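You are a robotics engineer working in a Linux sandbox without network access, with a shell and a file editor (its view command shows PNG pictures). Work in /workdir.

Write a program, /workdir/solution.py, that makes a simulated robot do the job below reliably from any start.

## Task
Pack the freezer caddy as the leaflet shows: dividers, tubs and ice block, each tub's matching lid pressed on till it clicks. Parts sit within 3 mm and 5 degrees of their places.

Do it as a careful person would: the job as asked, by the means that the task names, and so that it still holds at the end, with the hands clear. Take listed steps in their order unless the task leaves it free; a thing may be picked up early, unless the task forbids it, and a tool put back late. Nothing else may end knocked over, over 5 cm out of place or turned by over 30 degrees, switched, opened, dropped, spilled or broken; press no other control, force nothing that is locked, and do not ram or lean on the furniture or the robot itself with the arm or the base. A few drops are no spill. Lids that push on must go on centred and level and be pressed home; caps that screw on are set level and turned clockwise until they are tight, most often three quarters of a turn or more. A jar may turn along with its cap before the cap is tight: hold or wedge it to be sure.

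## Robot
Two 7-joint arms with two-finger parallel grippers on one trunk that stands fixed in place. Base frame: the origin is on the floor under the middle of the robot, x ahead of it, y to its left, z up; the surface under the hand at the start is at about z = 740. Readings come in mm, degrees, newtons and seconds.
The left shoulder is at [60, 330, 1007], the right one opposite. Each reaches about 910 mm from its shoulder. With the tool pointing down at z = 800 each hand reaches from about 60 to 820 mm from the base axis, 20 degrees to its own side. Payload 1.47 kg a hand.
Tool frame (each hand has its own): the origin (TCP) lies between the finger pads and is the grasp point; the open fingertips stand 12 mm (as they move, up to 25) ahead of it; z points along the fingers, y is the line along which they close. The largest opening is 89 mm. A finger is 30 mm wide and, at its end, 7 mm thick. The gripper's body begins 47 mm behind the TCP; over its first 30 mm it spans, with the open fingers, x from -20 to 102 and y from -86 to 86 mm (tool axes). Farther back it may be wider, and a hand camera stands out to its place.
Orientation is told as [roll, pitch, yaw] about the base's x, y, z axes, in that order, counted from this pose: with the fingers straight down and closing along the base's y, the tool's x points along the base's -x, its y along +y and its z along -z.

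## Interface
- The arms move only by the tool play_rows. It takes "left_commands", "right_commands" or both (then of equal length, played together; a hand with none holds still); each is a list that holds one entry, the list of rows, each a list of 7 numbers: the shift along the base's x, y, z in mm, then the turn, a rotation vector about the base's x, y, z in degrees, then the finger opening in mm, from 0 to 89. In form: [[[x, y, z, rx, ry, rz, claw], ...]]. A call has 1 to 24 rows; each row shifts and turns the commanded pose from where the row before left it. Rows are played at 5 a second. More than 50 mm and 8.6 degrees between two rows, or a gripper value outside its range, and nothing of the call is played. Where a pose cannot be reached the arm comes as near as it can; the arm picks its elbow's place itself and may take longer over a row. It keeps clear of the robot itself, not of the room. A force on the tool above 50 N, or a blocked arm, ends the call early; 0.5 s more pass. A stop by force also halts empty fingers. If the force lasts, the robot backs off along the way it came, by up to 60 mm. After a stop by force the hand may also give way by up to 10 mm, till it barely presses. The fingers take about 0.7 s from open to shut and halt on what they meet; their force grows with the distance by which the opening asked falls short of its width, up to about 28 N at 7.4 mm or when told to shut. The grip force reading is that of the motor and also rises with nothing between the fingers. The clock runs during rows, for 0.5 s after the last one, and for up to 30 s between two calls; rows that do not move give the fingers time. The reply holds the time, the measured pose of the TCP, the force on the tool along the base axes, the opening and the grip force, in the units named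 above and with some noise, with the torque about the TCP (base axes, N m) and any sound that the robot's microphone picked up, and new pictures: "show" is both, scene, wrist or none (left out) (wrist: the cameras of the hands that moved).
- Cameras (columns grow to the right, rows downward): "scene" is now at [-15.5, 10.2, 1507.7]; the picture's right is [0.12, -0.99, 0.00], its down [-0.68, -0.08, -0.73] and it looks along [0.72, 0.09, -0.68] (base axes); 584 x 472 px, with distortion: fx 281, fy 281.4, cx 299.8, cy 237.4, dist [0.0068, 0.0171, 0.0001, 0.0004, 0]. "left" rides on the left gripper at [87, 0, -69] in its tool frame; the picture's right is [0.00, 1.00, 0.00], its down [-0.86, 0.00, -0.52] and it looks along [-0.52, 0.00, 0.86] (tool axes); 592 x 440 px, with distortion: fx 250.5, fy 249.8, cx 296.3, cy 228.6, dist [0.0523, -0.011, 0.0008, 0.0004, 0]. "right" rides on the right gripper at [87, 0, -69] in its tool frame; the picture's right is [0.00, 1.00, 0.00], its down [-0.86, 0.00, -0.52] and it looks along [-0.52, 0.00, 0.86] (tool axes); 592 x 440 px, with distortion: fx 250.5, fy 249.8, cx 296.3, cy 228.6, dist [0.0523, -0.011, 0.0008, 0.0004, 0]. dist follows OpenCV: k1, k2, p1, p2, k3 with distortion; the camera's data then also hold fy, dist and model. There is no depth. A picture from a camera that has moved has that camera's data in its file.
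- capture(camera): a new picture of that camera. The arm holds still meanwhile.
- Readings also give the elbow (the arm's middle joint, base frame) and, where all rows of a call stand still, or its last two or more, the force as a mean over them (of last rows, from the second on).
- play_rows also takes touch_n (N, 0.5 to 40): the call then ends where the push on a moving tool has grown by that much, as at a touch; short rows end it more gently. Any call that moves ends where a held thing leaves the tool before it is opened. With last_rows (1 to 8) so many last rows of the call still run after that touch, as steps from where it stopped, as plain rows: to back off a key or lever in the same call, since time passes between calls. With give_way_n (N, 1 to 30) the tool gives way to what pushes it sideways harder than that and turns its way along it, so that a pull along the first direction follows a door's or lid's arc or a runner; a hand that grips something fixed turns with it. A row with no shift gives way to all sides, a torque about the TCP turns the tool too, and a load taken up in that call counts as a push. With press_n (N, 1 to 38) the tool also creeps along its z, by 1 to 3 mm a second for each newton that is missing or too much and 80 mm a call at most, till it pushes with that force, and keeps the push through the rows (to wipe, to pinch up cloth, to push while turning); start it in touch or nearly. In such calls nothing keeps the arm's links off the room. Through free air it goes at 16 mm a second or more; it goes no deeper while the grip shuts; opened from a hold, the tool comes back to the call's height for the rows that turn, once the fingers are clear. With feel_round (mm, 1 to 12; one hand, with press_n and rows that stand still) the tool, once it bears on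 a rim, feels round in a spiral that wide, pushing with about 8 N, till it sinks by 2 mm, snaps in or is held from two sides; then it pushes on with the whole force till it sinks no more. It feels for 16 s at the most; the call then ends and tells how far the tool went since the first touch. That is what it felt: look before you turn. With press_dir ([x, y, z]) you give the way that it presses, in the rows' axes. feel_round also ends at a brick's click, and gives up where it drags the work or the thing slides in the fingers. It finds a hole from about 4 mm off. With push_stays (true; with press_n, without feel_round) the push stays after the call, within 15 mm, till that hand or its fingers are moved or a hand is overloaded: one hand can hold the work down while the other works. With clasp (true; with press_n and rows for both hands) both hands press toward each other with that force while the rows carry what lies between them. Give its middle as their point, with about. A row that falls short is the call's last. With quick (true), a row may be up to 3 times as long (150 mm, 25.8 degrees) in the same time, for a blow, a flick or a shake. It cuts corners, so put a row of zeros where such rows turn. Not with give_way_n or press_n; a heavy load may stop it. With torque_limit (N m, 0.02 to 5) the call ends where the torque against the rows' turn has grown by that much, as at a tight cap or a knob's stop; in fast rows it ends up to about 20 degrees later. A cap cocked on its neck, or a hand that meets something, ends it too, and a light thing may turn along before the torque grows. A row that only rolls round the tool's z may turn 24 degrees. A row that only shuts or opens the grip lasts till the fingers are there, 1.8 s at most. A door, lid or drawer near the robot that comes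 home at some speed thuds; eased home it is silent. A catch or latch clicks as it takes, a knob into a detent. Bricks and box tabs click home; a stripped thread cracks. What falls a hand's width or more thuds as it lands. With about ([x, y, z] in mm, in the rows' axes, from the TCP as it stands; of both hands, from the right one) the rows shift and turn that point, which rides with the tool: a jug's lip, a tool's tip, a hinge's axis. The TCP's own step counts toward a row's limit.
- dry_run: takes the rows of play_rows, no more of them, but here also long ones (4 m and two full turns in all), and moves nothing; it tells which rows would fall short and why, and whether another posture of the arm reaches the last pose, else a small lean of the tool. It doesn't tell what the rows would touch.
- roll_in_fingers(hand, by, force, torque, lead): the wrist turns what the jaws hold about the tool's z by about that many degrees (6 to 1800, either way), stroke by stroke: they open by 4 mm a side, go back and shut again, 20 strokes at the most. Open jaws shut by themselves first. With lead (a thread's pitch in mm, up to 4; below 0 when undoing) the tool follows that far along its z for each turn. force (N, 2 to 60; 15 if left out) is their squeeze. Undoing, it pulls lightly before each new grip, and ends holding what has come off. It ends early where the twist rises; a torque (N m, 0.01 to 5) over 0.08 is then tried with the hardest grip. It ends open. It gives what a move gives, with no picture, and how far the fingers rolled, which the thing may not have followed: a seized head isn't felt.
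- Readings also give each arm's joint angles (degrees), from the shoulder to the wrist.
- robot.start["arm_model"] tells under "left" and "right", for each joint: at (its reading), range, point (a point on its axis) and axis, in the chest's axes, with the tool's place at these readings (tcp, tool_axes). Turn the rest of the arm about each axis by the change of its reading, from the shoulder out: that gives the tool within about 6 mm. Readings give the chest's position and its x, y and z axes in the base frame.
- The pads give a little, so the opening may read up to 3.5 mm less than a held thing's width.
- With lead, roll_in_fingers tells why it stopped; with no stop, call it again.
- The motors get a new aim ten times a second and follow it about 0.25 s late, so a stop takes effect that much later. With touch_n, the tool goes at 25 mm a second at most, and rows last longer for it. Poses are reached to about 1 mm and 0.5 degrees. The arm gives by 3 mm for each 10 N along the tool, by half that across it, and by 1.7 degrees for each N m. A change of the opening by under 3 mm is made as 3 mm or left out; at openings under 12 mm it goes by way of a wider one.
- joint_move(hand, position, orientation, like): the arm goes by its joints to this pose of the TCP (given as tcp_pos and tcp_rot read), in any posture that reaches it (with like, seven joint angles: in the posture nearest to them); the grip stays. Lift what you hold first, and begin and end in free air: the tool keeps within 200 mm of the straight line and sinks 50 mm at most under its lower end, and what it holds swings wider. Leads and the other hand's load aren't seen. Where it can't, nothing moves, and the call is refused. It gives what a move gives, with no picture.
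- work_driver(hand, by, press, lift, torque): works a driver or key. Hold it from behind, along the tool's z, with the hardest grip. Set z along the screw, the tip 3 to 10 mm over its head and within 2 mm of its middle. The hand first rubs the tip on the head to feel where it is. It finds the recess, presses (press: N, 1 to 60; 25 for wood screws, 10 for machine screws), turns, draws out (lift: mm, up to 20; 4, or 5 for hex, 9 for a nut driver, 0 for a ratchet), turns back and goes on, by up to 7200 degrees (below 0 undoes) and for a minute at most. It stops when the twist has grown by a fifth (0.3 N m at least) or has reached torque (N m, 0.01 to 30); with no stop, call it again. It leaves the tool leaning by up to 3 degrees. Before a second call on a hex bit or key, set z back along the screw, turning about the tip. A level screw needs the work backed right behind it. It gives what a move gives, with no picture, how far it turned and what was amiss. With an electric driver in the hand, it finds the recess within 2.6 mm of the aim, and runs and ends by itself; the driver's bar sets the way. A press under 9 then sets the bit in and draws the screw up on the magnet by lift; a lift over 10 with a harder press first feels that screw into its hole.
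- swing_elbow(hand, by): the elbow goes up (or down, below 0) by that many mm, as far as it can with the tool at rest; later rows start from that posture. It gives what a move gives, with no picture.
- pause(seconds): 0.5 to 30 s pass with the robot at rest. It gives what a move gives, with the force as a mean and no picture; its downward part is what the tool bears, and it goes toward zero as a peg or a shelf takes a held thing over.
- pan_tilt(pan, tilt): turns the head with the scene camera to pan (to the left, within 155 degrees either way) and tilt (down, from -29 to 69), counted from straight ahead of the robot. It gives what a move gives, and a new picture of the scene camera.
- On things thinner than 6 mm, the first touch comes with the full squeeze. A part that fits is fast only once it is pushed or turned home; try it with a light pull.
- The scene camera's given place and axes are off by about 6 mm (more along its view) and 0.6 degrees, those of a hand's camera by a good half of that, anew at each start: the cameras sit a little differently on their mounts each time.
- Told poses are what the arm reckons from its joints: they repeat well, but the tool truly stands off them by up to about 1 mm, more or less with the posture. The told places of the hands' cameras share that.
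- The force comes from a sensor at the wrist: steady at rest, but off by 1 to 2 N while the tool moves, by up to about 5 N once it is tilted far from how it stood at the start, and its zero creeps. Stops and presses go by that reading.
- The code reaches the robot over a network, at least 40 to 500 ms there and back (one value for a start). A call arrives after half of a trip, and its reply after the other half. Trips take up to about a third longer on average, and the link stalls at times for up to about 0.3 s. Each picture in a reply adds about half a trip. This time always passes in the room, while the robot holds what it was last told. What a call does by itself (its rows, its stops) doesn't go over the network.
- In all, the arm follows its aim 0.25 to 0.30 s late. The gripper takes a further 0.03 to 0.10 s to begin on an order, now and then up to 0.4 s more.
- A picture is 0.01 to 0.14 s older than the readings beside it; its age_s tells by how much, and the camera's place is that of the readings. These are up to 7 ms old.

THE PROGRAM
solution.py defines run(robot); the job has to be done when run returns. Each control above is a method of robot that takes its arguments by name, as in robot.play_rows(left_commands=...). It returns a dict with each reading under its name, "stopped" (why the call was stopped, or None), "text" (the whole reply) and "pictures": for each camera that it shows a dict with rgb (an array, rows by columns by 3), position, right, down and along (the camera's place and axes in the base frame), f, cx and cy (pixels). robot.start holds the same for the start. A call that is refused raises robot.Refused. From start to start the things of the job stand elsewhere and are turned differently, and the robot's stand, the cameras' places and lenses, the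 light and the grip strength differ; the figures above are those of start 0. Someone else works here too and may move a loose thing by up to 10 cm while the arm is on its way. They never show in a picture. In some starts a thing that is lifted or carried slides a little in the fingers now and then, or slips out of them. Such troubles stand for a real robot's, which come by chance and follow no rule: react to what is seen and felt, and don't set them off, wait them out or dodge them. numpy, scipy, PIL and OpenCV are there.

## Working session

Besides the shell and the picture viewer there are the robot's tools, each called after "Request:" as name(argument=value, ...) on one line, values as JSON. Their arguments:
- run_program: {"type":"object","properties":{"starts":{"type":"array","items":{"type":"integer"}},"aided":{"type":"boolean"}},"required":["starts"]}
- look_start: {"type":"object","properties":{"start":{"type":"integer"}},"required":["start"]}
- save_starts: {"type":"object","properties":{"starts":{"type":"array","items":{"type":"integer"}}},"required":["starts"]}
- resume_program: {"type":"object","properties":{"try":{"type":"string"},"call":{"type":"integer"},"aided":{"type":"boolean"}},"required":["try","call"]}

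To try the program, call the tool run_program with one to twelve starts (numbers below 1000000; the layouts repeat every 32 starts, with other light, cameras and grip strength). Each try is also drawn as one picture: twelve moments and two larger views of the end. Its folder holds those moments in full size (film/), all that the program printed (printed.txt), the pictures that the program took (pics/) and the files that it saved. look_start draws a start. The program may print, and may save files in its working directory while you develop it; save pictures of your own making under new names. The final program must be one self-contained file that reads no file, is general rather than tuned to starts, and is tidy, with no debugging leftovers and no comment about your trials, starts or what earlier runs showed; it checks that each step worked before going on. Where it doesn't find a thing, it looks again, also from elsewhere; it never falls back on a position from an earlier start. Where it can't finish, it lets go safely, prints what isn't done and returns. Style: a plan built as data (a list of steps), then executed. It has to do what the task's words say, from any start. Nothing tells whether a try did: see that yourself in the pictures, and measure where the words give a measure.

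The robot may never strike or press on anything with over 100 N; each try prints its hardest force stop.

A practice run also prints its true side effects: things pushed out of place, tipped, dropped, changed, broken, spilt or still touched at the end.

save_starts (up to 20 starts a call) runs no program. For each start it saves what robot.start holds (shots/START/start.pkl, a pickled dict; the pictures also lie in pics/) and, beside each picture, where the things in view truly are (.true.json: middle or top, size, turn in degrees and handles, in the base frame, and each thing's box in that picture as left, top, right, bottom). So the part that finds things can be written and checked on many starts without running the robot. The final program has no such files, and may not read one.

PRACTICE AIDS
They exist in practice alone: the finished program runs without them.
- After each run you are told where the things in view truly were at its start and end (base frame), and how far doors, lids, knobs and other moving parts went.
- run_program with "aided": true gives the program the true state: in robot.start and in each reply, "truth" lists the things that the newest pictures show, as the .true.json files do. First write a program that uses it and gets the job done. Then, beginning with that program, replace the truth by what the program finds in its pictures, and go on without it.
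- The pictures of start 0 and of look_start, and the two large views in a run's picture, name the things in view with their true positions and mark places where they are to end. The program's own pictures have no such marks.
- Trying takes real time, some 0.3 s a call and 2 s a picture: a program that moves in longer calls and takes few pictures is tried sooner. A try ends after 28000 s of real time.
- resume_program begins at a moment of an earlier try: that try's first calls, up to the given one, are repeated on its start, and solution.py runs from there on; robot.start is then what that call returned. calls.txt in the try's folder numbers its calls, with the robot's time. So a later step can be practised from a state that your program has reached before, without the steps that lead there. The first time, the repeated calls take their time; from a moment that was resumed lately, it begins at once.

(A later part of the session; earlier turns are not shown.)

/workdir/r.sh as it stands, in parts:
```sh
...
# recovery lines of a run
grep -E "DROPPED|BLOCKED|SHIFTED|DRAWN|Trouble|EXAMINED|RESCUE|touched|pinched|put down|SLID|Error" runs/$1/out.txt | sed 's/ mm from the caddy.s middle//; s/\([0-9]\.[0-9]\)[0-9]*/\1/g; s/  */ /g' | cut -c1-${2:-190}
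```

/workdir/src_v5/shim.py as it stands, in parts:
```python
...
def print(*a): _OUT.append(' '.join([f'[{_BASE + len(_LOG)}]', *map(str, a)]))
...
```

Request:
run_program(starts=[57,68,69,70,71,72,73,74,75,76,77,78])

```text
start 57: the program ran to its end; ended at 1185 s after 637 calls; force stops 0; side effects: none; picture: runs/030_start57/film.png
truly, at the start (base frame, mm): freezer caddy middle [541.0, -57.0, 758.0], turned -93.0 degrees; long divider middle [737.0, -55.0, 762.0], turned -91.0 degrees; short divider middle [667.0, 24.0, 762.0], turned -91.0 degrees; short divider middle [664.0, -131.0, 762.0], turned -91.0 degrees; short divider middle [700.0, -132.0, 762.0], turned -91.0 degrees; frozen tomato tub middle [607.0, 256.0, 772.0], turned -91.0 degrees; frozen tomato tub middle [515.0, 348.0, 772.0], turned -91.0 degrees; frozen tomato tub middle [691.0, 230.0, 772.0], turned 101.0 degrees; frozen broth tub middle [514.0, 257.0, 772.0], turned -91.0 degrees; frozen spinach tub middle [605.0, 165.0, 772.0], turned -91.0 degrees; frozen spinach tub middle [701.0, 345.0, 772.0], turned -91.0 degrees; frozen broth tub middle [602.0, 363.0, 772.0], turned 10.0 degrees; ice block middle [512.0, 166.0, 776.0], turned -91.0 degrees; tub lid middle [492.0, -488.0, 750.0], turned -3.0 degrees; tub lid middle [721.0, -302.0, 750.0], turned 154.0 degrees; tub lid middle [679.0, -447.0, 750.0], turned 168.0 degrees
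truly, at the end (base frame, mm): freezer caddy middle [542.0, -57.0, 758.0], turned -93.0 degrees; long divider middle [542.0, -57.0, 762.0], turned -93.0 degrees; short divider middle [546.0, 12.0, 762.0], turned -3.0 degrees; short divider middle [538.0, -127.0, 762.0], turned 177.0 degrees; short divider middle [543.0, -57.0, 762.0], turned 177.0 degrees; frozen tomato tub middle [578.0, -26.0, 772.0], turned 161.0 degrees; frozen tomato tub middle [574.0, -95.0, 772.0], turned 151.0 degrees; frozen tomato tub middle [583.0, 45.0, 772.0], turned 74.0 degrees; frozen broth tub middle [506.0, -90.0, 772.0], turned -124.0 degrees; frozen spinach tub middle [513.0, 49.0, 772.0], turned -119.0 degrees; frozen spinach tub middle [509.0, -22.0, 772.0], turned -133.0 degrees; frozen broth tub middle [571.0, -164.0, 772.0], turned -88.0 degrees; ice block middle [502.0, -159.0, 776.0], turned -92.0 degrees; tub lid middle [578.0, -26.0, 798.0], turned 76.0 degrees; tub lid middle [574.0, -95.0, 798.0], turned 175.0 degrees; tub lid middle [583.0, 45.0, 798.0], turned -140.0 degrees
2 troubles; [637] The caddy is packed.

start 68: the program ran to its end; ended at 1002 s after 547 calls; force stops 0; side effects: none; picture: runs/030_start68/film.png
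truly, at the start (base frame, mm): freezer caddy middle [587.0, 158.0, 758.0], turned -95.0 degrees; long divider middle [784.0, 139.0, 762.0], turned -90.0 degrees; short divider middle [711.0, 217.0, 762.0], turned -90.0 degrees; short divider middle [712.0, 61.0, 762.0], turned -90.0 degrees; short divider middle [748.0, 61.0, 762.0], turned -90.0 degrees; frozen tomato tub middle [669.0, 470.0, 772.0], turned -91.0 degrees; frozen tomato tub middle [577.0, 561.0, 772.0], turned -91.0 degrees; frozen tomato tub middle [741.0, 440.0, 772.0], turned -11.0 degrees; frozen broth tub middle [576.0, 470.0, 772.0], turned -91.0 degrees; frozen spinach tub middle [668.0, 379.0, 772.0], turned -91.0 degrees; frozen spinach tub middle [780.0, 529.0, 772.0], turned 61.0 degrees; frozen broth tub middle [670.0, 561.0, 772.0], turned -91.0 degrees; ice block middle [575.0, 379.0, 776.0], turned -91.0 degrees; tub lid middle [566.0, -293.0, 750.0], turned -82.0 degrees; tub lid middle [743.0, -86.0, 750.0], turned 57.0 degrees; tub lid middle [738.0, -178.0, 750.0], turned -82.0 degrees
truly, at the end (base frame, mm): freezer caddy middle [589.0, 156.0, 758.0], turned -95.0 degrees; long divider middle [589.0, 157.0, 762.0], turned -95.0 degrees; short divider middle [596.0, 226.0, 762.0], turned -5.0 degrees; short divider middle [589.0, 156.0, 762.0], turned -5.0 degrees; short divider middle [583.0, 87.0, 762.0], turned -5.0 degrees; frozen tomato tub middle [622.0, 119.0, 772.0], turned 138.0 degrees; frozen tomato tub middle [627.0, 187.0, 772.0], turned 121.0 degrees; frozen tomato tub middle [635.0, 258.0, 772.0], turned -61.0 degrees; frozen broth tub middle [551.0, 124.0, 772.0], turned -147.0 degrees; frozen spinach tub middle [565.0, 264.0, 772.0], turned -140.0 degrees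; frozen spinach tub middle [558.0, 194.0, 772.0], turned 1.0 degrees; frozen broth tub middle [614.0, 49.0, 772.0], turned 129.0 degrees; ice block middle [546.0, 55.0, 776.0], turned -96.0 degrees; tub lid middle [627.0, 187.0, 798.0], turned -89.0 degrees; tub lid middle [622.0, 119.0, 798.0], turned 71.0 degrees; tub lid middle [635.0, 258.0, 798.0], turned -8.0 degrees
0 troubles; [547] The caddy is packed.

start 69: the program ran to its end; ended at 949 s after 561 calls; force stops 0; side effects: none; picture: runs/030_start69/film.png
truly, at the start (base frame, mm): freezer caddy middle [585.0, 1.0, 758.0], turned -92.0 degrees; long divider middle [792.0, 1.0, 762.0], turned -94.0 degrees; short divider middle [725.0, 84.0, 762.0], turned -94.0 degrees; short divider middle [715.0, -72.0, 762.0], turned -94.0 degrees; short divider middle [751.0, -74.0, 762.0], turned -94.0 degrees; frozen tomato tub middle [663.0, 313.0, 772.0], turned -90.0 degrees; frozen tomato tub middle [571.0, 404.0, 772.0], turned -90.0 degrees; frozen tomato tub middle [778.0, 230.0, 772.0], turned 44.0 degrees; frozen broth tub middle [570.0, 313.0, 772.0], turned -90.0 degrees; frozen spinach tub middle [663.0, 222.0, 772.0], turned -90.0 degrees; frozen spinach tub middle [762.0, 318.0, 772.0], turned -19.0 degrees; frozen broth tub middle [754.0, 394.0, 772.0], turned 4.0 degrees; ice block middle [567.0, 235.0, 776.0], turned 21.0 degrees; tub lid middle [555.0, -403.0, 750.0], turned -90.0 degrees; tub lid middle [648.0, -222.0, 750.0], turned -90.0 degrees; tub lid middle [738.0, -265.0, 750.0], turned 1.0 degrees
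truly, at the end (base frame, mm): freezer caddy middle [586.0, 2.0, 758.0], turned -92.0 degrees; long divider middle [586.0, 2.0, 762.0], turned -92.0 degrees; short divider middle [589.0, 72.0, 762.0], turned -2.0 degrees; short divider middle [586.0, 2.0, 762.0], turned 178.0 degrees; short divider middle [584.0, -68.0, 762.0], turned 178.0 degrees; frozen tomato tub middle [623.0, 40.0, 772.0], turned 155.0 degrees; frozen tomato tub middle [622.0, -34.0, 772.0], turned 143.0 degrees; frozen tomato tub middle [625.0, 107.0, 772.0], turned 16.0 degrees; frozen broth tub middle [551.0, -32.0, 772.0], turned -92.0 degrees; frozen spinach tub middle [552.0, 44.0, 772.0], turned -118.0 degrees; frozen spinach tub middle [555.0, 107.0, 772.0], turned -60.0 degrees; frozen broth tub middle [618.0, -105.0, 772.0], turned -67.0 degrees; ice block middle [549.0, -103.0, 776.0], turned -1.0 degrees; tub lid middle [622.0, -34.0, 798.0], turned -84.0 degrees; tub lid middle [623.0, 40.0, 798.0], turned -111.0 degrees; tub lid middle [625.0, 107.0, 798.0], turned 29.0 degrees
0 troubles; [561] The caddy is packed.

start 70: the program ran to its end; ended at 818 s after 512 calls; force stops 0; side effects: none; picture: runs/030_start70/film.png
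truly, at the start (base frame, mm): freezer caddy middle [519.0, 46.0, 758.0], turned -100.0 degrees; long divider middle [735.0, 36.0, 762.0], turned -91.0 degrees; short divider middle [665.0, 115.0, 762.0], turned -91.0 degrees; short divider middle [662.0, -41.0, 762.0], turned -91.0 degrees; short divider middle [698.0, -42.0, 762.0], turned -91.0 degrees; frozen tomato tub middle [616.0, 353.0, 772.0], turned -89.0 degrees; frozen tomato tub middle [521.0, 443.0, 772.0], turned -89.0 degrees; frozen tomato tub middle [727.0, 286.0, 772.0], turned -54.0 degrees; frozen broth tub middle [523.0, 352.0, 772.0], turned -89.0 degrees; frozen spinach tub middle [617.0, 262.0, 772.0], turned -89.0 degrees; frozen spinach tub middle [707.0, 395.0, 772.0], turned 143.0 degrees; frozen broth tub middle [614.0, 444.0, 772.0], turned -89.0 degrees; ice block middle [524.0, 261.0, 776.0], turned -89.0 degrees; tub lid middle [483.0, -364.0, 750.0], turned -91.0 degrees; tub lid middle [579.0, -184.0, 750.0], turned -91.0 degrees; tub lid middle [683.0, -183.0, 750.0], turned -134.0 degrees
truly, at the end (base frame, mm): freezer caddy middle [522.0, 46.0, 758.0], turned -100.0 degrees; long divider middle [522.0, 46.0, 762.0], turned -100.0 degrees; short divider middle [534.0, 115.0, 762.0], turned -10.0 degrees; short divider middle [522.0, 46.0, 762.0], turned -10.0 degrees; short divider middle [510.0, -23.0, 762.0], turned 170.0 degrees; frozen tomato tub middle [550.0, 6.0, 772.0], turned 146.0 degrees; frozen tomato tub middle [562.0, 75.0, 772.0], turned 132.0 degrees; frozen tomato tub middle [575.0, 143.0, 772.0], turned -94.0 degrees; frozen broth tub middle [480.0, 18.0, 772.0], turned -139.0 degrees; frozen spinach tub middle [494.0, 88.0, 772.0], turned -129.0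 degrees; frozen spinach tub middle [506.0, 154.0, 772.0], turned 88.0 degrees; frozen broth tub middle [538.0, -64.0, 772.0], turned 136.0 degrees; ice block middle [471.0, -51.0, 776.0], turned -100.0 degrees; tub lid middle [562.0, 75.0, 799.0], turned 41.0 degrees; tub lid middle [575.0, 143.0, 798.0], turned -121.0 degrees; tub lid middle [550.0, 6.0, 798.0], turned -121.0 degrees
0 troubles; [512] The caddy is packed.

start 71: the program ran to its end; ended at 945 s after 575 calls; force stops 0; side effects: none; picture: runs/030_start71/film.png
truly, at the start (base frame, mm): freezer caddy middle [489.0, 5.0, 758.0], turned -81.0 degrees; long divider middle [740.0, 4.0, 762.0], turned -94.0 degrees; short divider middle [673.0, 86.0, 762.0], turned -94.0 degrees; short divider middle [663.0, -69.0, 762.0], turned -94.0 degrees; short divider middle [699.0, -72.0, 762.0], turned -94.0 degrees; frozen tomato tub middle [684.0, 336.0, 772.0], turned 109.0 degrees; frozen tomato tub middle [516.0, 412.0, 772.0], turned -89.0 degrees; frozen tomato tub middle [727.0, 238.0, 772.0], turned -62.0 degrees; frozen broth tub middle [575.0, 334.0, 772.0], turned 65.0 degrees; frozen spinach tub middle [612.0, 231.0, 772.0], turned -89.0 degrees; frozen spinach tub middle [702.0, 415.0, 772.0], turned -89.0 degrees; frozen broth tub middle [609.0, 413.0, 772.0], turned -89.0 degrees; ice block middle [515.0, 255.0, 776.0], turned -177.0 degrees; tub lid middle [508.0, -409.0, 750.0], turned -95.0 degrees; tub lid middle [617.0, -236.0, 750.0], turned -95.0 degrees; tub lid middle [697.0, -293.0, 750.0], turned 121.0 degrees
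truly, at the end (base frame, mm): freezer caddy middle [490.0, 5.0, 758.0], turned -81.0 degrees; long divider middle [490.0, 5.0, 762.0], turned -81.0 degrees; short divider middle [501.0, -64.0, 762.0], turned 9.0 degrees; short divider middle [490.0, 5.0, 762.0], turned -171.0 degrees; short divider middle [480.0, 74.0, 762.0], turned -171.0 degrees; frozen tomato tub middle [520.0, 45.0, 772.0], turned 1.0 degrees; frozen tomato tub middle [509.0, 114.0, 772.0], turned -121.0 degrees; frozen tomato tub middle [530.0, -23.0, 772.0], turned -170.0 degrees; frozen broth tub middle [459.0, -35.0, 772.0], turned 26.0 degrees; frozen spinach tub middle [440.0, 104.0, 772.0], turned -110.0 degrees; frozen spinach tub middle [449.0, 33.0, 772.0], turned -130.0 degrees; frozen broth tub middle [541.0, -93.0, 772.0], turned 144.0 degrees; ice block middle [472.0, -104.0, 776.0], turned -171.0 degrees; tub lid middle [530.0, -23.0, 798.0], turned -76.0 degrees; tub lid middle [520.0, 45.0, 798.0], turned -101.0 degrees; tub lid middle [509.0, 114.0, 798.0], turned 170.0 degrees
1 troubles; [575] The caddy is packed.

start 72: the program ran to its end; ended at 899 s after 551 calls; force stops 0; side effects: none; picture: runs/030_start72/film.png
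truly, at the start (base frame, mm): freezer caddy middle [523.0, 9.0, 758.0], turned 107.0 degrees; long divider middle [788.0, -10.0, 762.0], turned -95.0 degrees; short divider middle [723.0, 74.0, 762.0], turned -95.0 degrees; short divider middle [710.0, -82.0, 762.0], turned -95.0 degrees; short divider middle [746.0, -84.0, 762.0], turned -95.0 degrees; frozen tomato tub middle [685.0, 337.0, 772.0], turned 113.0 degrees; frozen tomato tub middle [576.0, 440.0, 772.0], turned -90.0 degrees; frozen tomato tub middle [786.0, 303.0, 772.0], turned 29.0 degrees; frozen broth tub middle [576.0, 349.0, 772.0], turned -90.0 degrees; frozen spinach tub middle [668.0, 258.0, 772.0], turned -90.0 degrees; frozen spinach tub middle [777.0, 421.0, 772.0], turned -40.0 degrees; frozen broth tub middle [672.0, 456.0, 772.0], turned -93.0 degrees; ice block middle [556.0, 279.0, 776.0], turned 1.0 degrees; tub lid middle [570.0, -413.0, 750.0], turned -5.0 degrees; tub lid middle [651.0, -232.0, 750.0], turned -94.0 degrees; tub lid middle [737.0, -329.0, 750.0], turned -94.0 degrees
truly, at the end (base frame, mm): freezer caddy middle [526.0, 10.0, 758.0], turned 107.0 degrees; long divider middle [526.0, 10.0, 762.0], turned -73.0 degrees; short divider middle [526.0, 9.0, 762.0], turned 17.0 degrees; short divider middle [505.0, 77.0, 762.0], turned -163.0 degrees; short divider middle [546.0, -57.0, 762.0], turned -163.0 degrees; frozen tomato tub middle [529.0, 120.0, 772.0], turned 0.0 degrees; frozen tomato tub middle [570.0, -14.0, 772.0], turned 162.0 degrees; frozen tomato tub middle [549.0, 54.0, 772.0], turned -79.0 degrees; frozen broth tub middle [503.0, -34.0, 772.0], turned -158.0 degrees; frozen spinach tub middle [462.0, 99.0, 772.0], turned -107.0 degrees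; frozen spinach tub middle [482.0, 32.0, 772.0], turned -164.0 degrees; frozen broth tub middle [589.0, -82.0, 772.0], turned 150.0 degrees; ice block middle [524.0, -101.0, 776.0], turned -73.0 degrees; tub lid middle [570.0, -14.0, 798.0], turned 151.0 degrees; tub lid middle [549.0, 54.0, 798.0], turned -92.0 degrees; tub lid middle [529.0, 120.0, 798.0], turned -35.0 degrees
0 troubles; [551] The caddy is packed.

start 73: the program ran to its end; ended at 1100 s after 582 calls; force stops 0; side effects: none; picture: runs/030_start73/film.png
truly, at the start (base frame, mm): freezer caddy middle [553.0, 100.0, 758.0], turned -89.0 degrees; long divider middle [746.0, 100.0, 762.0], turned -90.0 degrees; short divider middle [674.0, 178.0, 762.0], turned -90.0 degrees; short divider middle [674.0, 22.0, 762.0], turned -90.0 degrees; short divider middle [710.0, 22.0, 762.0], turned -90.0 degrees; frozen tomato tub middle [613.0, 442.0, 772.0], turned -89.0 degrees; frozen tomato tub middle [518.0, 531.0, 772.0], turned -89.0 degrees; frozen tomato tub middle [662.0, 348.0, 772.0], turned 158.0 degrees; frozen broth tub middle [520.0, 440.0, 772.0], turned -89.0 degrees; frozen spinach tub middle [695.0, 461.0, 772.0], turned -80.0 degrees; frozen spinach tub middle [682.0, 546.0, 772.0], turned 179.0 degrees; frozen broth tub middle [611.0, 533.0, 772.0], turned -89.0 degrees; ice block middle [561.0, 356.0, 776.0], turned 73.0 degrees; tub lid middle [496.0, -314.0, 750.0], turned -94.0 degrees; tub lid middle [584.0, -142.0, 750.0], turned 175.0 degrees; tub lid middle [700.0, -196.0, 750.0], turned 11.0 degrees
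truly, at the end (base frame, mm): freezer caddy middle [555.0, 99.0, 758.0], turned -89.0 degrees; long divider middle [555.0, 98.0, 762.0], turned -89.0 degrees; short divider middle [555.0, 28.0, 762.0], turned 1.0 degrees; short divider middle [554.0, 168.0, 762.0], turned 1.0 degrees; short divider middle [555.0, 98.0, 762.0], turned 1.0 degrees; frozen tomato tub middle [588.0, 204.0, 772.0], turned -133.0 degrees; frozen tomato tub middle [589.0, 132.0, 772.0], turned 134.0 degrees; frozen tomato tub middle [591.0, 64.0, 772.0], turned 40.0 degrees; frozen broth tub middle [519.0, 64.0, 772.0], turned -138.0 degrees; frozen spinach tub middle [519.0, 203.0, 772.0], turned -130.0 degrees; frozen spinach tub middle [520.0, 133.0, 772.0], turned 123.0 degrees; frozen broth tub middle [591.0, -5.0, 772.0], turned 135.0 degrees; ice block middle [521.0, -7.0, 776.0], turned 1.0 degrees; tub lid middle [591.0, 64.0, 798.0], turned -85.0 degrees; tub lid middle [588.0, 204.0, 798.0], turned -170.0 degrees; tub lid middle [589.0, 132.0, 798.0], turned 56.0 degrees
1 troubles; [582] The caddy is packed.

start 74: the program ran to its end; ended at 1213 s after 630 calls; force stops 0; side effects: none; picture: runs/030_start74/film.png
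truly, at the start (base frame, mm): freezer caddy middle [519.0, 154.0, 758.0], turned -88.0 degrees; long divider middle [735.0, 133.0, 762.0], turned -92.0 degrees; short divider middle [666.0, 214.0, 762.0], turned -92.0 degrees; short divider middle [659.0, 58.0, 762.0], turned -92.0 degrees; short divider middle [695.0, 57.0, 762.0], turned -92.0 degrees; frozen tomato tub middle [610.0, 462.0, 772.0], turned -90.0 degrees; frozen tomato tub middle [501.0, 562.0, 772.0], turned -125.0 degrees; frozen tomato tub middle [703.0, 371.0, 772.0], turned -90.0 degrees; frozen broth tub middle [517.0, 462.0, 772.0], turned -90.0 degrees; frozen spinach tub middle [610.0, 371.0, 772.0], turned -90.0 degrees; frozen spinach tub middle [687.0, 464.0, 772.0], turned 8.0 degrees; frozen broth tub middle [648.0, 553.0, 772.0], turned 111.0 degrees; ice block middle [517.0, 371.0, 776.0], turned -90.0 degrees; tub lid middle [580.0, -276.0, 750.0], turned -82.0 degrees; tub lid middle [592.0, -87.0, 750.0], turned -87.0 degrees; tub lid middle [681.0, -87.0, 750.0], turned -43.0 degrees
truly, at the end (base frame, mm): freezer caddy middle [523.0, 153.0, 758.0], turned -88.0 degrees; long divider middle [523.0, 153.0, 762.0], turned -88.0 degrees; short divider middle [526.0, 83.0, 762.0], turned 2.0 degrees; short divider middle [521.0, 223.0, 762.0], turned 2.0 degrees; short divider middle [523.0, 153.0, 762.0], turned 2.0 degrees; frozen tomato tub middle [555.0, 259.0, 772.0], turned -126.0 degrees; frozen tomato tub middle [559.0, 120.0, 772.0], turned 101.0 degrees; frozen tomato tub middle [557.0, 189.0, 772.0], turned 152.0 degrees; frozen broth tub middle [489.0, 116.0, 772.0], turned -138.0 degrees; frozen spinach tub middle [487.0, 187.0, 772.0], turned -130.0 degrees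; frozen spinach tub middle [485.0, 257.0, 772.0], turned -40.0 degrees; frozen broth tub middle [561.0, 50.0, 772.0], turned -22.0 degrees; ice block middle [493.0, 48.0, 776.0], turned -88.0 degrees; tub lid middle [557.0, 189.0, 798.0], turned 38.0 degrees; tub lid middle [555.0, 259.0, 798.0], turned -54.0 degrees; tub lid middle [559.0, 120.0, 798.0], turned -86.0 degrees
2 troubles; [630] The caddy is packed.

start 75: the program ran to its end; ended at 834 s after 532 calls; force stops 0; side effects: none; picture: runs/030_start75/film.png
truly, at the start (base frame, mm): freezer caddy middle [524.0, 111.0, 758.0], turned 175.0 degrees; long divider middle [794.0, 41.0, 762.0], turned -89.0 degrees; short divider middle [720.0, 117.0, 762.0], turned -89.0 degrees; short divider middle [724.0, -39.0, 762.0], turned -89.0 degrees; short divider middle [760.0, -38.0, 762.0], turned -89.0 degrees; frozen tomato tub middle [658.0, 354.0, 772.0], turned -91.0 degrees; frozen tomato tub middle [566.0, 447.0, 772.0], turned -91.0 degrees; frozen tomato tub middle [758.0, 290.0, 772.0], turned -40.0 degrees; frozen broth tub middle [565.0, 356.0, 772.0], turned -91.0 degrees; frozen spinach tub middle [651.0, 283.0, 772.0], turned -93.0 degrees; frozen spinach tub middle [762.0, 379.0, 772.0], turned 36.0 degrees; frozen broth tub middle [659.0, 445.0, 772.0], turned -91.0 degrees; ice block middle [563.0, 265.0, 776.0], turned -91.0 degrees; tub lid middle [547.0, -366.0, 750.0], turned -87.0 degrees; tub lid middle [631.0, -180.0, 750.0], turned -87.0 degrees; tub lid middle [717.0, -225.0, 750.0], turned 14.0 degrees
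truly, at the end (base frame, mm): freezer caddy middle [525.0, 112.0, 758.0], turned 175.0 degrees; long divider middle [525.0, 112.0, 762.0], turned -5.0 degrees; short divider middle [456.0, 118.0, 762.0], turned -95.0 degrees; short divider middle [525.0, 112.0, 762.0], turned -95.0 degrees; short divider middle [595.0, 107.0, 762.0], turned -95.0 degrees; frozen tomato tub middle [564.0, 144.0, 772.0], turned -162.0 degrees; frozen tomato tub middle [493.0, 149.0, 772.0], turned -136.0 degrees; frozen tomato tub middle [423.0, 155.0, 772.0], turned -79.0 degrees; frozen broth tub middle [556.0, 74.0, 772.0], turned -146.0 degrees; frozen spinach tub middle [417.0, 85.0, 772.0], turned -43.0 degrees; frozen spinach tub middle [488.0, 80.0, 772.0], turned -14.0 degrees; frozen broth tub middle [632.0, 138.0, 772.0], turned -140.0 degrees; ice block middle [628.0, 69.0, 776.0], turned -95.0 degrees; tub lid middle [564.0, 144.0, 798.0], turned -116.0 degrees; tub lid middle [423.0, 155.0, 798.0], turned 3.0 degrees; tub lid middle [493.0, 149.0, 798.0], turned 41.0 degrees
0 troubles; [532] The caddy is packed.

start 76: the program ran to its end; ended at 1102 s after 619 calls; force stops 0; side effects: none; picture: runs/030_start76/film.png
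truly, at the start (base frame, mm): freezer caddy middle [529.0, -62.0, 758.0], turned 155.0 degrees; long divider middle [796.0, -50.0, 762.0], turned -90.0 degrees; short divider middle [724.0, 28.0, 762.0], turned -90.0 degrees; short divider middle [724.0, -128.0, 762.0], turned -90.0 degrees; short divider middle [760.0, -128.0, 762.0], turned -90.0 degrees; frozen tomato tub middle [653.0, 268.0, 772.0], turned -91.0 degrees; frozen tomato tub middle [555.0, 371.0, 772.0], turned -105.0 degrees; frozen tomato tub middle [740.0, 220.0, 772.0], turned 154.0 degrees; frozen broth tub middle [560.0, 270.0, 772.0], turned -91.0 degrees; frozen spinach tub middle [651.0, 177.0, 772.0], turned -91.0 degrees; frozen spinach tub middle [757.0, 313.0, 772.0], turned -49.0 degrees; frozen broth tub middle [655.0, 359.0, 772.0], turned -91.0 degrees; ice block middle [548.0, 189.0, 776.0], turned -3.0 degrees; tub lid middle [570.0, -456.0, 750.0], turned -90.0 degrees; tub lid middle [747.0, -267.0, 750.0], turned -132.0 degrees; tub lid middle [757.0, -367.0, 750.0], turned -90.0 degrees
truly, at the end (base frame, mm): freezer caddy middle [532.0, -61.0, 758.0], turned 155.0 degrees; long divider middle [531.0, -61.0, 762.0], turned 155.0 degrees; short divider middle [532.0, -61.0, 762.0], turned -115.0 degrees; short divider middle [469.0, -31.0, 762.0], turned -115.0 degrees; short divider middle [595.0, -91.0, 762.0], turned -115.0 degrees; frozen tomato tub middle [514.0, -15.0, 772.0], turned -146.0 degrees; frozen tomato tub middle [452.0, 14.0, 772.0], turned -176.0 degrees; frozen tomato tub middle [578.0, -46.0, 772.0], turned 103.0 degrees; frozen broth tub middle [547.0, -108.0, 772.0], turned -157.0 degrees; frozen spinach tub middle [484.0, -79.0, 772.0],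 turned -146.0 degrees; frozen spinach tub middle [422.0, -48.0, 772.0], turned -23.0 degrees; frozen broth tub middle [642.0, -75.0, 772.0], turned -157.0 degrees; ice block middle [612.0, -138.0, 776.0], turned -26.0 degrees; tub lid middle [579.0, -46.0, 799.0], turned -147.0 degrees; tub lid middle [514.0, -15.0, 798.0], turned 159.0 degrees; tub lid middle [452.0, 14.0, 798.0], turned -66.0 degrees
2 troubles; [619] The caddy is packed.

start 77: the program ran to its end; ended at 950 s after 519 calls; force stops 0; side effects: none; picture: runs/030_start77/film.png
truly, at the start (base frame, mm): freezer caddy middle [560.0, 170.0, 758.0], turned -98.0 degrees; long divider middle [796.0, 150.0, 762.0], turned -90.0 degrees; short divider middle [724.0, 228.0, 762.0], turned -90.0 degrees; short divider middle [724.0, 72.0, 762.0], turned -90.0 degrees; short divider middle [760.0, 72.0, 762.0], turned -90.0 degrees; frozen tomato tub middle [654.0, 499.0, 772.0], turned -88.0 degrees; frozen tomato tub middle [558.0, 586.0, 772.0], turned -88.0 degrees; frozen tomato tub middle [696.0, 410.0, 772.0], turned -70.0 degrees; frozen broth tub middle [561.0, 495.0, 772.0], turned -88.0 degrees; frozen spinach tub middle [743.0, 506.0, 772.0], turned -27.0 degrees; frozen spinach tub middle [744.0, 593.0, 772.0], turned -88.0 degrees; frozen broth tub middle [651.0, 590.0, 772.0], turned -88.0 degrees; ice block middle [593.0, 419.0, 776.0], turned 66.0 degrees; tub lid middle [531.0, -235.0, 750.0], turned 37.0 degrees; tub lid middle [724.0, -75.0, 750.0], turned 11.0 degrees; tub lid middle [727.0, -156.0, 750.0], turned -91.0 degrees
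truly, at the end (base frame, mm): freezer caddy middle [562.0, 170.0, 758.0], turned -98.0 degrees; long divider middle [562.0, 170.0, 762.0], turned -98.0 degrees; short divider middle [572.0, 239.0, 762.0], turned -8.0 degrees; short divider middle [562.0, 169.0, 762.0], turned -8.0 degrees; short divider middle [551.0, 100.0, 762.0], turned -8.0 degrees; frozen tomato tub middle [602.0, 199.0, 772.0], turned -149.0 degrees; frozen tomato tub middle [592.0, 129.0, 772.0], turned 124.0 degrees; frozen tomato tub middle [611.0, 268.0, 772.0], turned -120.0 degrees; frozen broth tub middle [522.0, 140.0, 772.0], turned -121.0 degrees; frozen spinach tub middle [542.0, 278.0, 772.0], turned -90.0 degrees; frozen spinach tub middle [533.0, 209.0, 772.0], turned -151.0 degrees; frozen broth tub middle [582.0, 61.0, 772.0], turned 124.0 degrees; ice block middle [513.0, 70.0, 776.0], turned -8.0 degrees; tub lid middle [592.0, 130.0, 799.0], turned 124.0 degrees; tub lid middle [611.0, 268.0, 798.0], turned 94.0 degrees; tub lid middle [602.0, 199.0, 798.0], turned -52.0 degrees
0 troubles; [519] The caddy is packed.

start 78: the program ran to its end; ended at 1076 s after 568 calls; force stops 0; side effects: none; picture: runs/030_start78/film.png
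truly, at the start (base frame, mm): freezer caddy middle [479.0, 111.0, 758.0], turned 169.0 degrees; long divider middle [746.0, 100.0, 762.0], turned -90.0 degrees; short divider middle [674.0, 178.0, 762.0], turned -90.0 degrees; short divider middle [674.0, 22.0, 762.0], turned -90.0 degrees; short divider middle [710.0, 22.0, 762.0], turned -90.0 degrees; frozen tomato tub middle [686.0, 423.0, 772.0], turned 153.0 degrees; frozen tomato tub middle [530.0, 533.0, 772.0], turned -153.0 degrees; frozen tomato tub middle [710.0, 333.0, 772.0], turned -91.0 degrees; frozen broth tub middle [521.0, 436.0, 772.0], turned 15.0 degrees; frozen spinach tub middle [618.0, 335.0, 772.0], turned -91.0 degrees; frozen spinach tub middle [715.0, 515.0, 772.0], turned -91.0 degrees; frozen broth tub middle [612.0, 522.0, 772.0], turned -12.0 degrees; ice block middle [525.0, 337.0, 776.0], turned -91.0 degrees; tub lid middle [517.0, -330.0, 750.0], turned -85.0 degrees; tub lid middle [595.0, -141.0, 750.0], turned -85.0 degrees; tub lid middle [689.0, -139.0, 750.0], turned 81.0 degrees
truly, at the end (base frame, mm): freezer caddy middle [482.0, 111.0, 758.0], turned 169.0 degrees; long divider middle [482.0, 111.0, 762.0], turned -11.0 degrees; short divider middle [482.0, 111.0, 762.0], turned -101.0 degrees; short divider middle [414.0, 124.0, 762.0], turned -101.0 degrees; short divider middle [551.0, 97.0, 762.0], turned -101.0 degrees; frozen tomato tub middle [456.0, 151.0, 772.0], turned 107.0 degrees; frozen tomato tub middle [524.0, 138.0, 772.0], turned 146.0 degrees; frozen tomato tub middle [386.0, 166.0, 772.0], turned -142.0 degrees; frozen broth tub middle [509.0, 68.0, 772.0], turned -50.0 degrees; frozen spinach tub middle [374.0, 97.0, 772.0], turned -53.0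 degrees; frozen spinach tub middle [443.0, 83.0, 772.0], turned -160.0 degrees; frozen broth tub middle [592.0, 125.0, 772.0], turned -79.0 degrees; ice block middle [579.0, 56.0, 776.0], turned -101.0 degrees; tub lid middle [524.0, 138.0, 798.0], turned -122.0 degrees; tub lid middle [386.0, 166.0, 798.0], turned -46.0 degrees; tub lid middle [456.0, 151.0, 798.0], turned 149.0 degrees
0 troubles; [568] The caddy is packed.
```

```bash
cd /workdir && cat > ends.py <<'EOF'
# ends.py: lines "start cx cy yaw x y x y ..." (true end poses) -> offsets of the tubs/ice/lids from their cells
import sys,numpy as np
for l in sys.stdin:
    v=l.split()
    if not v: continue
    c=np.float64(v[1:3]); a=np.radians(float(v[3])); R=np.array([[np.cos(a),-np.sin(a)],[np.sin(a),np.cos(a)]])
    q=(np.float64(v[4:]).reshape(-1,2)-c)@R
    cell=np.c_[np.round((q[:,0]-35)/70)*70+35,35*np.sign(q[:,1])]
    d=np.linalg.norm(q-cell,axis=1); print(v[0],'max %.1f'%d.max(),np.round(d,1))
EOF
python3 ends.py <<'EOF'
57 542 -57 -93 578 -26 574 -95 583 45 506 -90 513 49 509 -22 571 -164 502 -159
68 589 156 -95 622 119 627 187 635 258 551 124 565 264 558 194 614 49 546 55
69 586 2 -92 623 40 622 -34 625 107 551 -32 552 44 555 107 618 -105 549 -103
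70 522 46 -100 550 6 562 75 575 143 480 18 494 88 506 154 538 -64 471 -51
71 490 5 -81 520 45 509 114 530 -23 459 -35 440 104 449 33 541 -93 472 -104
72 526 10 107 529 120 570 -14 549 54 503 -34 462 99 482 32 589 -82 524 -101
73 555 99 -89 588 204 589 132 591 64 519 64 519 203 520 133 591 -5 521 -7
74 523 153 -88 555 259 559 120 557 189 489 116 487 187 485 257 561 50 493 48
75 525 112 175 564 144 493 149 423 155 556 74 417 85 488 80 632 138 628 69
76 532 -61 155 514 -15 452 14 578 -46 547 -108 484 -79 422 -48 642 -75 612 -138
77 562 170 -98 602 199 592 129 611 268 522 140 542 278 533 209 582 61 513 70
78 482 111 169 456 151 524 138 386 166 509 68 374 97 443 83 592 125 579 56
56 481 34 0 515 69 446 69 377 69 515 -3 377 -1 445 -1 585 68 586 -2
58 528 -5 93 566 -38 562 31 559 101 494 -42 490 99 493 28 568 -109 500 -110
59 485 2 14 527 -25 460 -41 595 -8 443 26 511 43 578 60 392 -57 375 12
60 548 -60 -86 575 48 586 -93 580 -23 517 -98 506 41 511 -27 591 -161 522 -168
61 584 27 -93 624 130 620 60 614 -78 553 134 549 62 548 -5 544 -75 616 -7
62 521 153 -101 548 112 562 180 577 248 534 43 506 263 495 194 479 125 467 57
63 519 -81 -89 554 -46 556 -114 552 23 483 -117 481 22 483 -46 555 -184 484 -185
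64 585 62 -89 622 27 618 166 552 27 549 165 550 94 621 -44 553 -43 620 96
65 570 -39 -83 609 -69 601 -1 540 -79 531 -9 523 61 618 -140 548 -148 593 68
66 526 93 170 567 122 496 133 428 144 553 51 416 75 486 63 636 110 626 41
67 545 57 -82 584 27 575 96 564 166 593 -42 505 86 497 157 515 18 526 -51
44 531 -59 155 578 -42 513 -12 451 17 546 -106 422 -46 485 -75 642 -72 612 -136
45 563 169 -98 612 267 603 199 591 128 522 139 544 277 534 210 581 59 513 72
46 482 111 169 455 152 524 138 386 164 509 69 372 97 440 83 592 125 579 56
47 567 -14 -101 620 81 594 -57 608 12 526 -42 552 96 540 27 581 -124 513 -110
48 553 2 -87 586 37 591 -32 584 108 594 -102 517 36 514 106 520 -34 525 -103
49 524 103 -87 557 140 562 70 553 210 564 -1 489 136 485 206 491 65 496 -3
50 573 -8 -101 615 18 601 -49 627 87 533 -37 559 101 546 34 586 -118 519 -105
51 525 12 173 495 51 425 60 563 43 555 -27 416 -8 485 -18 633 34 625 -37
52 614 9 -92 653 113 649 42 648 -27 578 -25 583 115 581 45 644 -98 577 -95
53 532 89 27 642 104 516 42 578 73 484 103 611 167 548 135 453 11 423 72
54 549 104 -89 586 70 583 139 582 208 587 -1 513 208 514 136 516 68 518 -1
55 536 -42 3 643 -71 503 -79 573 -74 499 -10 639 -2 568 -5 432 -83 429 -13
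EOF
N=$(grep -n "STEP 19" runs/030_start69/out.txt | cut -d: -f1); tail -n +$N runs/030_start69/out.txt | sed 's/ mm from the caddy.s middle//; s/  */ /g' | cut -c1-110
```

```text
57 max 2.3 [2.3 1.7 1.2 0.8 0.8 1.8 0.6 1.1]
68 max 2.0 [1.5 0.8 2.  0.2 1.8 0.8 1.  1.2]
69 max 5.8 [4.3 2.3 1.3 1.2 5.8 1.2 1.1 2.1]
70 max 1.7 [0.7 0.8 0.4 1.5 1.5 1.5 0.6 1.7]
71 max 1.9 [0.9 0.9 1.1 1.9 1.3 1.5 0.2 0.2]
72 max 2.2 [0.7 0.8 0.4 0.4 1.2 1.3 2.2 0.8]
73 max 2.6 [0.6 2.6 0.7 1.7 0.9 0.7 0.9 0.9]
74 max 1.8 [0.7 0.8 0.3 0.8 0.3 0.7 1.  1.8]
75 max 1.8 [1.1 0.9 1.1 0.8 1.3 0.9 0.7 1.8]
76 max 2.0 [1.2 1.2 2.  2.  1.8 0.3 1.3 1. ]
77 max 1.5 [0.9 1.5 1.1 0.5 0.9 1.  0.2 0.9]
78 max 2.1 [2.  1.2 0.7 2.1 1.8 2.1 0.4 0.9]
56 max 2.2 [1.  0.  1.  2.2 1.  1.  1.4 1. ]
58 max 2.6 [1.2 1.2 1.7 0.9 2.6 1.8 1.1 2.2]
59 max 1.6 [1.6 0.8 1.5 1.6 1.5 1.4 0.5 1.5]
60 max 1.8 [1.  0.8 0.6 1.6 1.3 0.6 1.5 1.8]
61 max 3.0 [0.4 0.8 1.8 1.6 2.6 1.4 1.1 3. ]
62 max 2.1 [0.7 0.7 2.1 1.3 0.7 1.7 1.  0.6]
63 max 2.4 [0.9 2.  1.6 1.7 1.8 0.7 1.6 2.4]
64 max 2.5 [1.5 1.6 1.5 1.6 2.5 1.8 1.3 1.7]
65 max 1.8 [0.5 1.1 1.1 0.5 0.5 1.1 0.5 1.8]
66 max 2.8 [0.8 1.7 1.8 2.  1.8 1.7 0.9 2.8]
67 max 1.6 [0.6 0.6 1.1 1.3 0.9 1.6 0.6 1.3]
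44 max 2.0 [0.5 1.2 0.4 2.  1.  1.1 1.1 1.1]
45 max 2.3 [1.1 0.5 2.3 1.5 1.3 1.7 2.3 2.2]
46 max 1.4 [0.7 1.2 1.4 1.2 0.4 1.  0.4 0.9]
47 max 2.1 [2.  2.1 1.7 0.3 0.7 0.7 0.4 0.6]
48 max 2.2 [1.8 1.5 1.7 1.1 1.2 1.7 0.8 2.2]
49 max 1.8 [0.2 1.2 0.6 1.1 1.8 1.4 1.2 1.6]
50 max 1.9 [1.9 0.3 1.4 1.7 0.8 1.2 1.3 0.7]
51 max 2.0 [0.5 0.5 1.1 0.5 2.  1.1 0.5 1.5]
52 max 1.7 [0.5 1.4 0.3 0.3 0.4 0.8 1.6 1.7]
53 max 1.6 [1.6 0.7 1.3 1.6 1.6 1.3 1.6 0.7]
54 max 2.5 [1.4 0.7 1.6 1.3 0.9 2.5 1.4 2.2]
55 max 1.1 [0.6 0.2 1.1 1.1 0.4 1.1 1.1 0.6]
[509] STEP 19 the closed broth tub at 105, 35
[512] caddy [-1.84 1.02 0.14 0.2 ] 0.9 65 [0.44 0.23 0.16]
[512] OFF [ 0.95 -0.62 -0.82 0. ] 0.84 56
[512] STEP 20 the ice block at 105, -35
[514] caddy [ 0.13 0.42 -0.23 -0.16] 0.98 40 [0.41 0.26 0.2 ]
[514] OFF [ 1.41 -0.27 -0.99 0.14] 0.68 46
[514] STEP 21 the closed tomato tub at 35, 35
[516] caddy [-0.5 -0.36 0.29 0.09] 0.92 92 [0.72 0.09 0.08]
[516] OFF [ 0.06 0.99 -0.52 0. ] 1.0 67
[516] STEP 22 the closed broth tub at 35, -35
[518] caddy [ 0.39 0.19 -0.34 -0.06] 0.93 52 [1.04 0.11 0.14]
[518] OFF [ 0.12 0.34 -0.95 0. ] 1.0 67
[518] STEP 23 the closed tomato tub at -35, 35
[521] caddy [-3.41 -0.88 0.63 -0.01] 0.82 91 [0.69 0.09 0.08]
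[521] OFF [ 5.94 -1. -0.68 0. ] 1.0 68
[524] spot [0.51 0.62 0.19 0. ] 0.95 61
[525] gripped 59.5 27.6 [-0.4 0. -0.2] [ 0.7 -0.91 0.12]
[531] caddy [ 0.07 -0.56 0.61 -0.01] 0.82 85 [0.87 0.11 0.1 ]
[531] OFF [ 1.52 -0.7 -0.79 0. ] 1.0 68
[531] STEP 24 the closed spinach tub at -35, -35
[533] caddy [-1.35 0.06 -0.75 0.09] 0.92 56 [0.7 0.14 0.13]
[533] OFF [ 7.41 -0.74 -1.62 0. ] 0.91 62
[536] spot [-0.21 1.33 -0.01 0. ] 0.81 52
[537] gripped 60.0 27.8 [-0.2 -0.4 0. ] [-0.04 -0.43 0.12]
[543] caddy [ 0. 0.47 -0.29 -0.1 ] 0.76 58 [4. 0.12 0.11]
[543] OFF [ 0.26 -1.03 -1.16 0. ] 0.9 60
[543] STEP 25 the closed tomato tub at -105, 35
[545] caddy [-0.7 0.2 0.51 0.06] 0.54 95 [0.19 0.11 0.08]
[547] OFF [ 2.02 0. -0.58 0. ] 1.0 67
[550] spot [-0.42 0.42 0.12 0. ] 0.98 65
[551] gripped 59.2 28.2 [-0.3 -0.2 -0.1] [-0.23 -0.26 0.43]
[557] caddy [ 1.59 -0.04 0.53 -0. ] 0.84 147 [0.14 0.11 0.06]
[557] OFF [-1.27 0.64 -0.68 0. ] 1.0 64
[557] STEP 26 the closed spinach tub at -105, -35
[559] caddy [-0.61 -0.19 -0.06 -0.02] 0.94 137 [0.11 0.12 0.08]
[559] OFF [ 0.93 -0.05 -1.51 0. ] 1.0 64
[561] elbow left [-52.9, 433.0, 1263.0] [-55.2, 369.1, 1279.0] [ 0.2 -0.5 -0.2] None
[561] The caddy is packed.
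```

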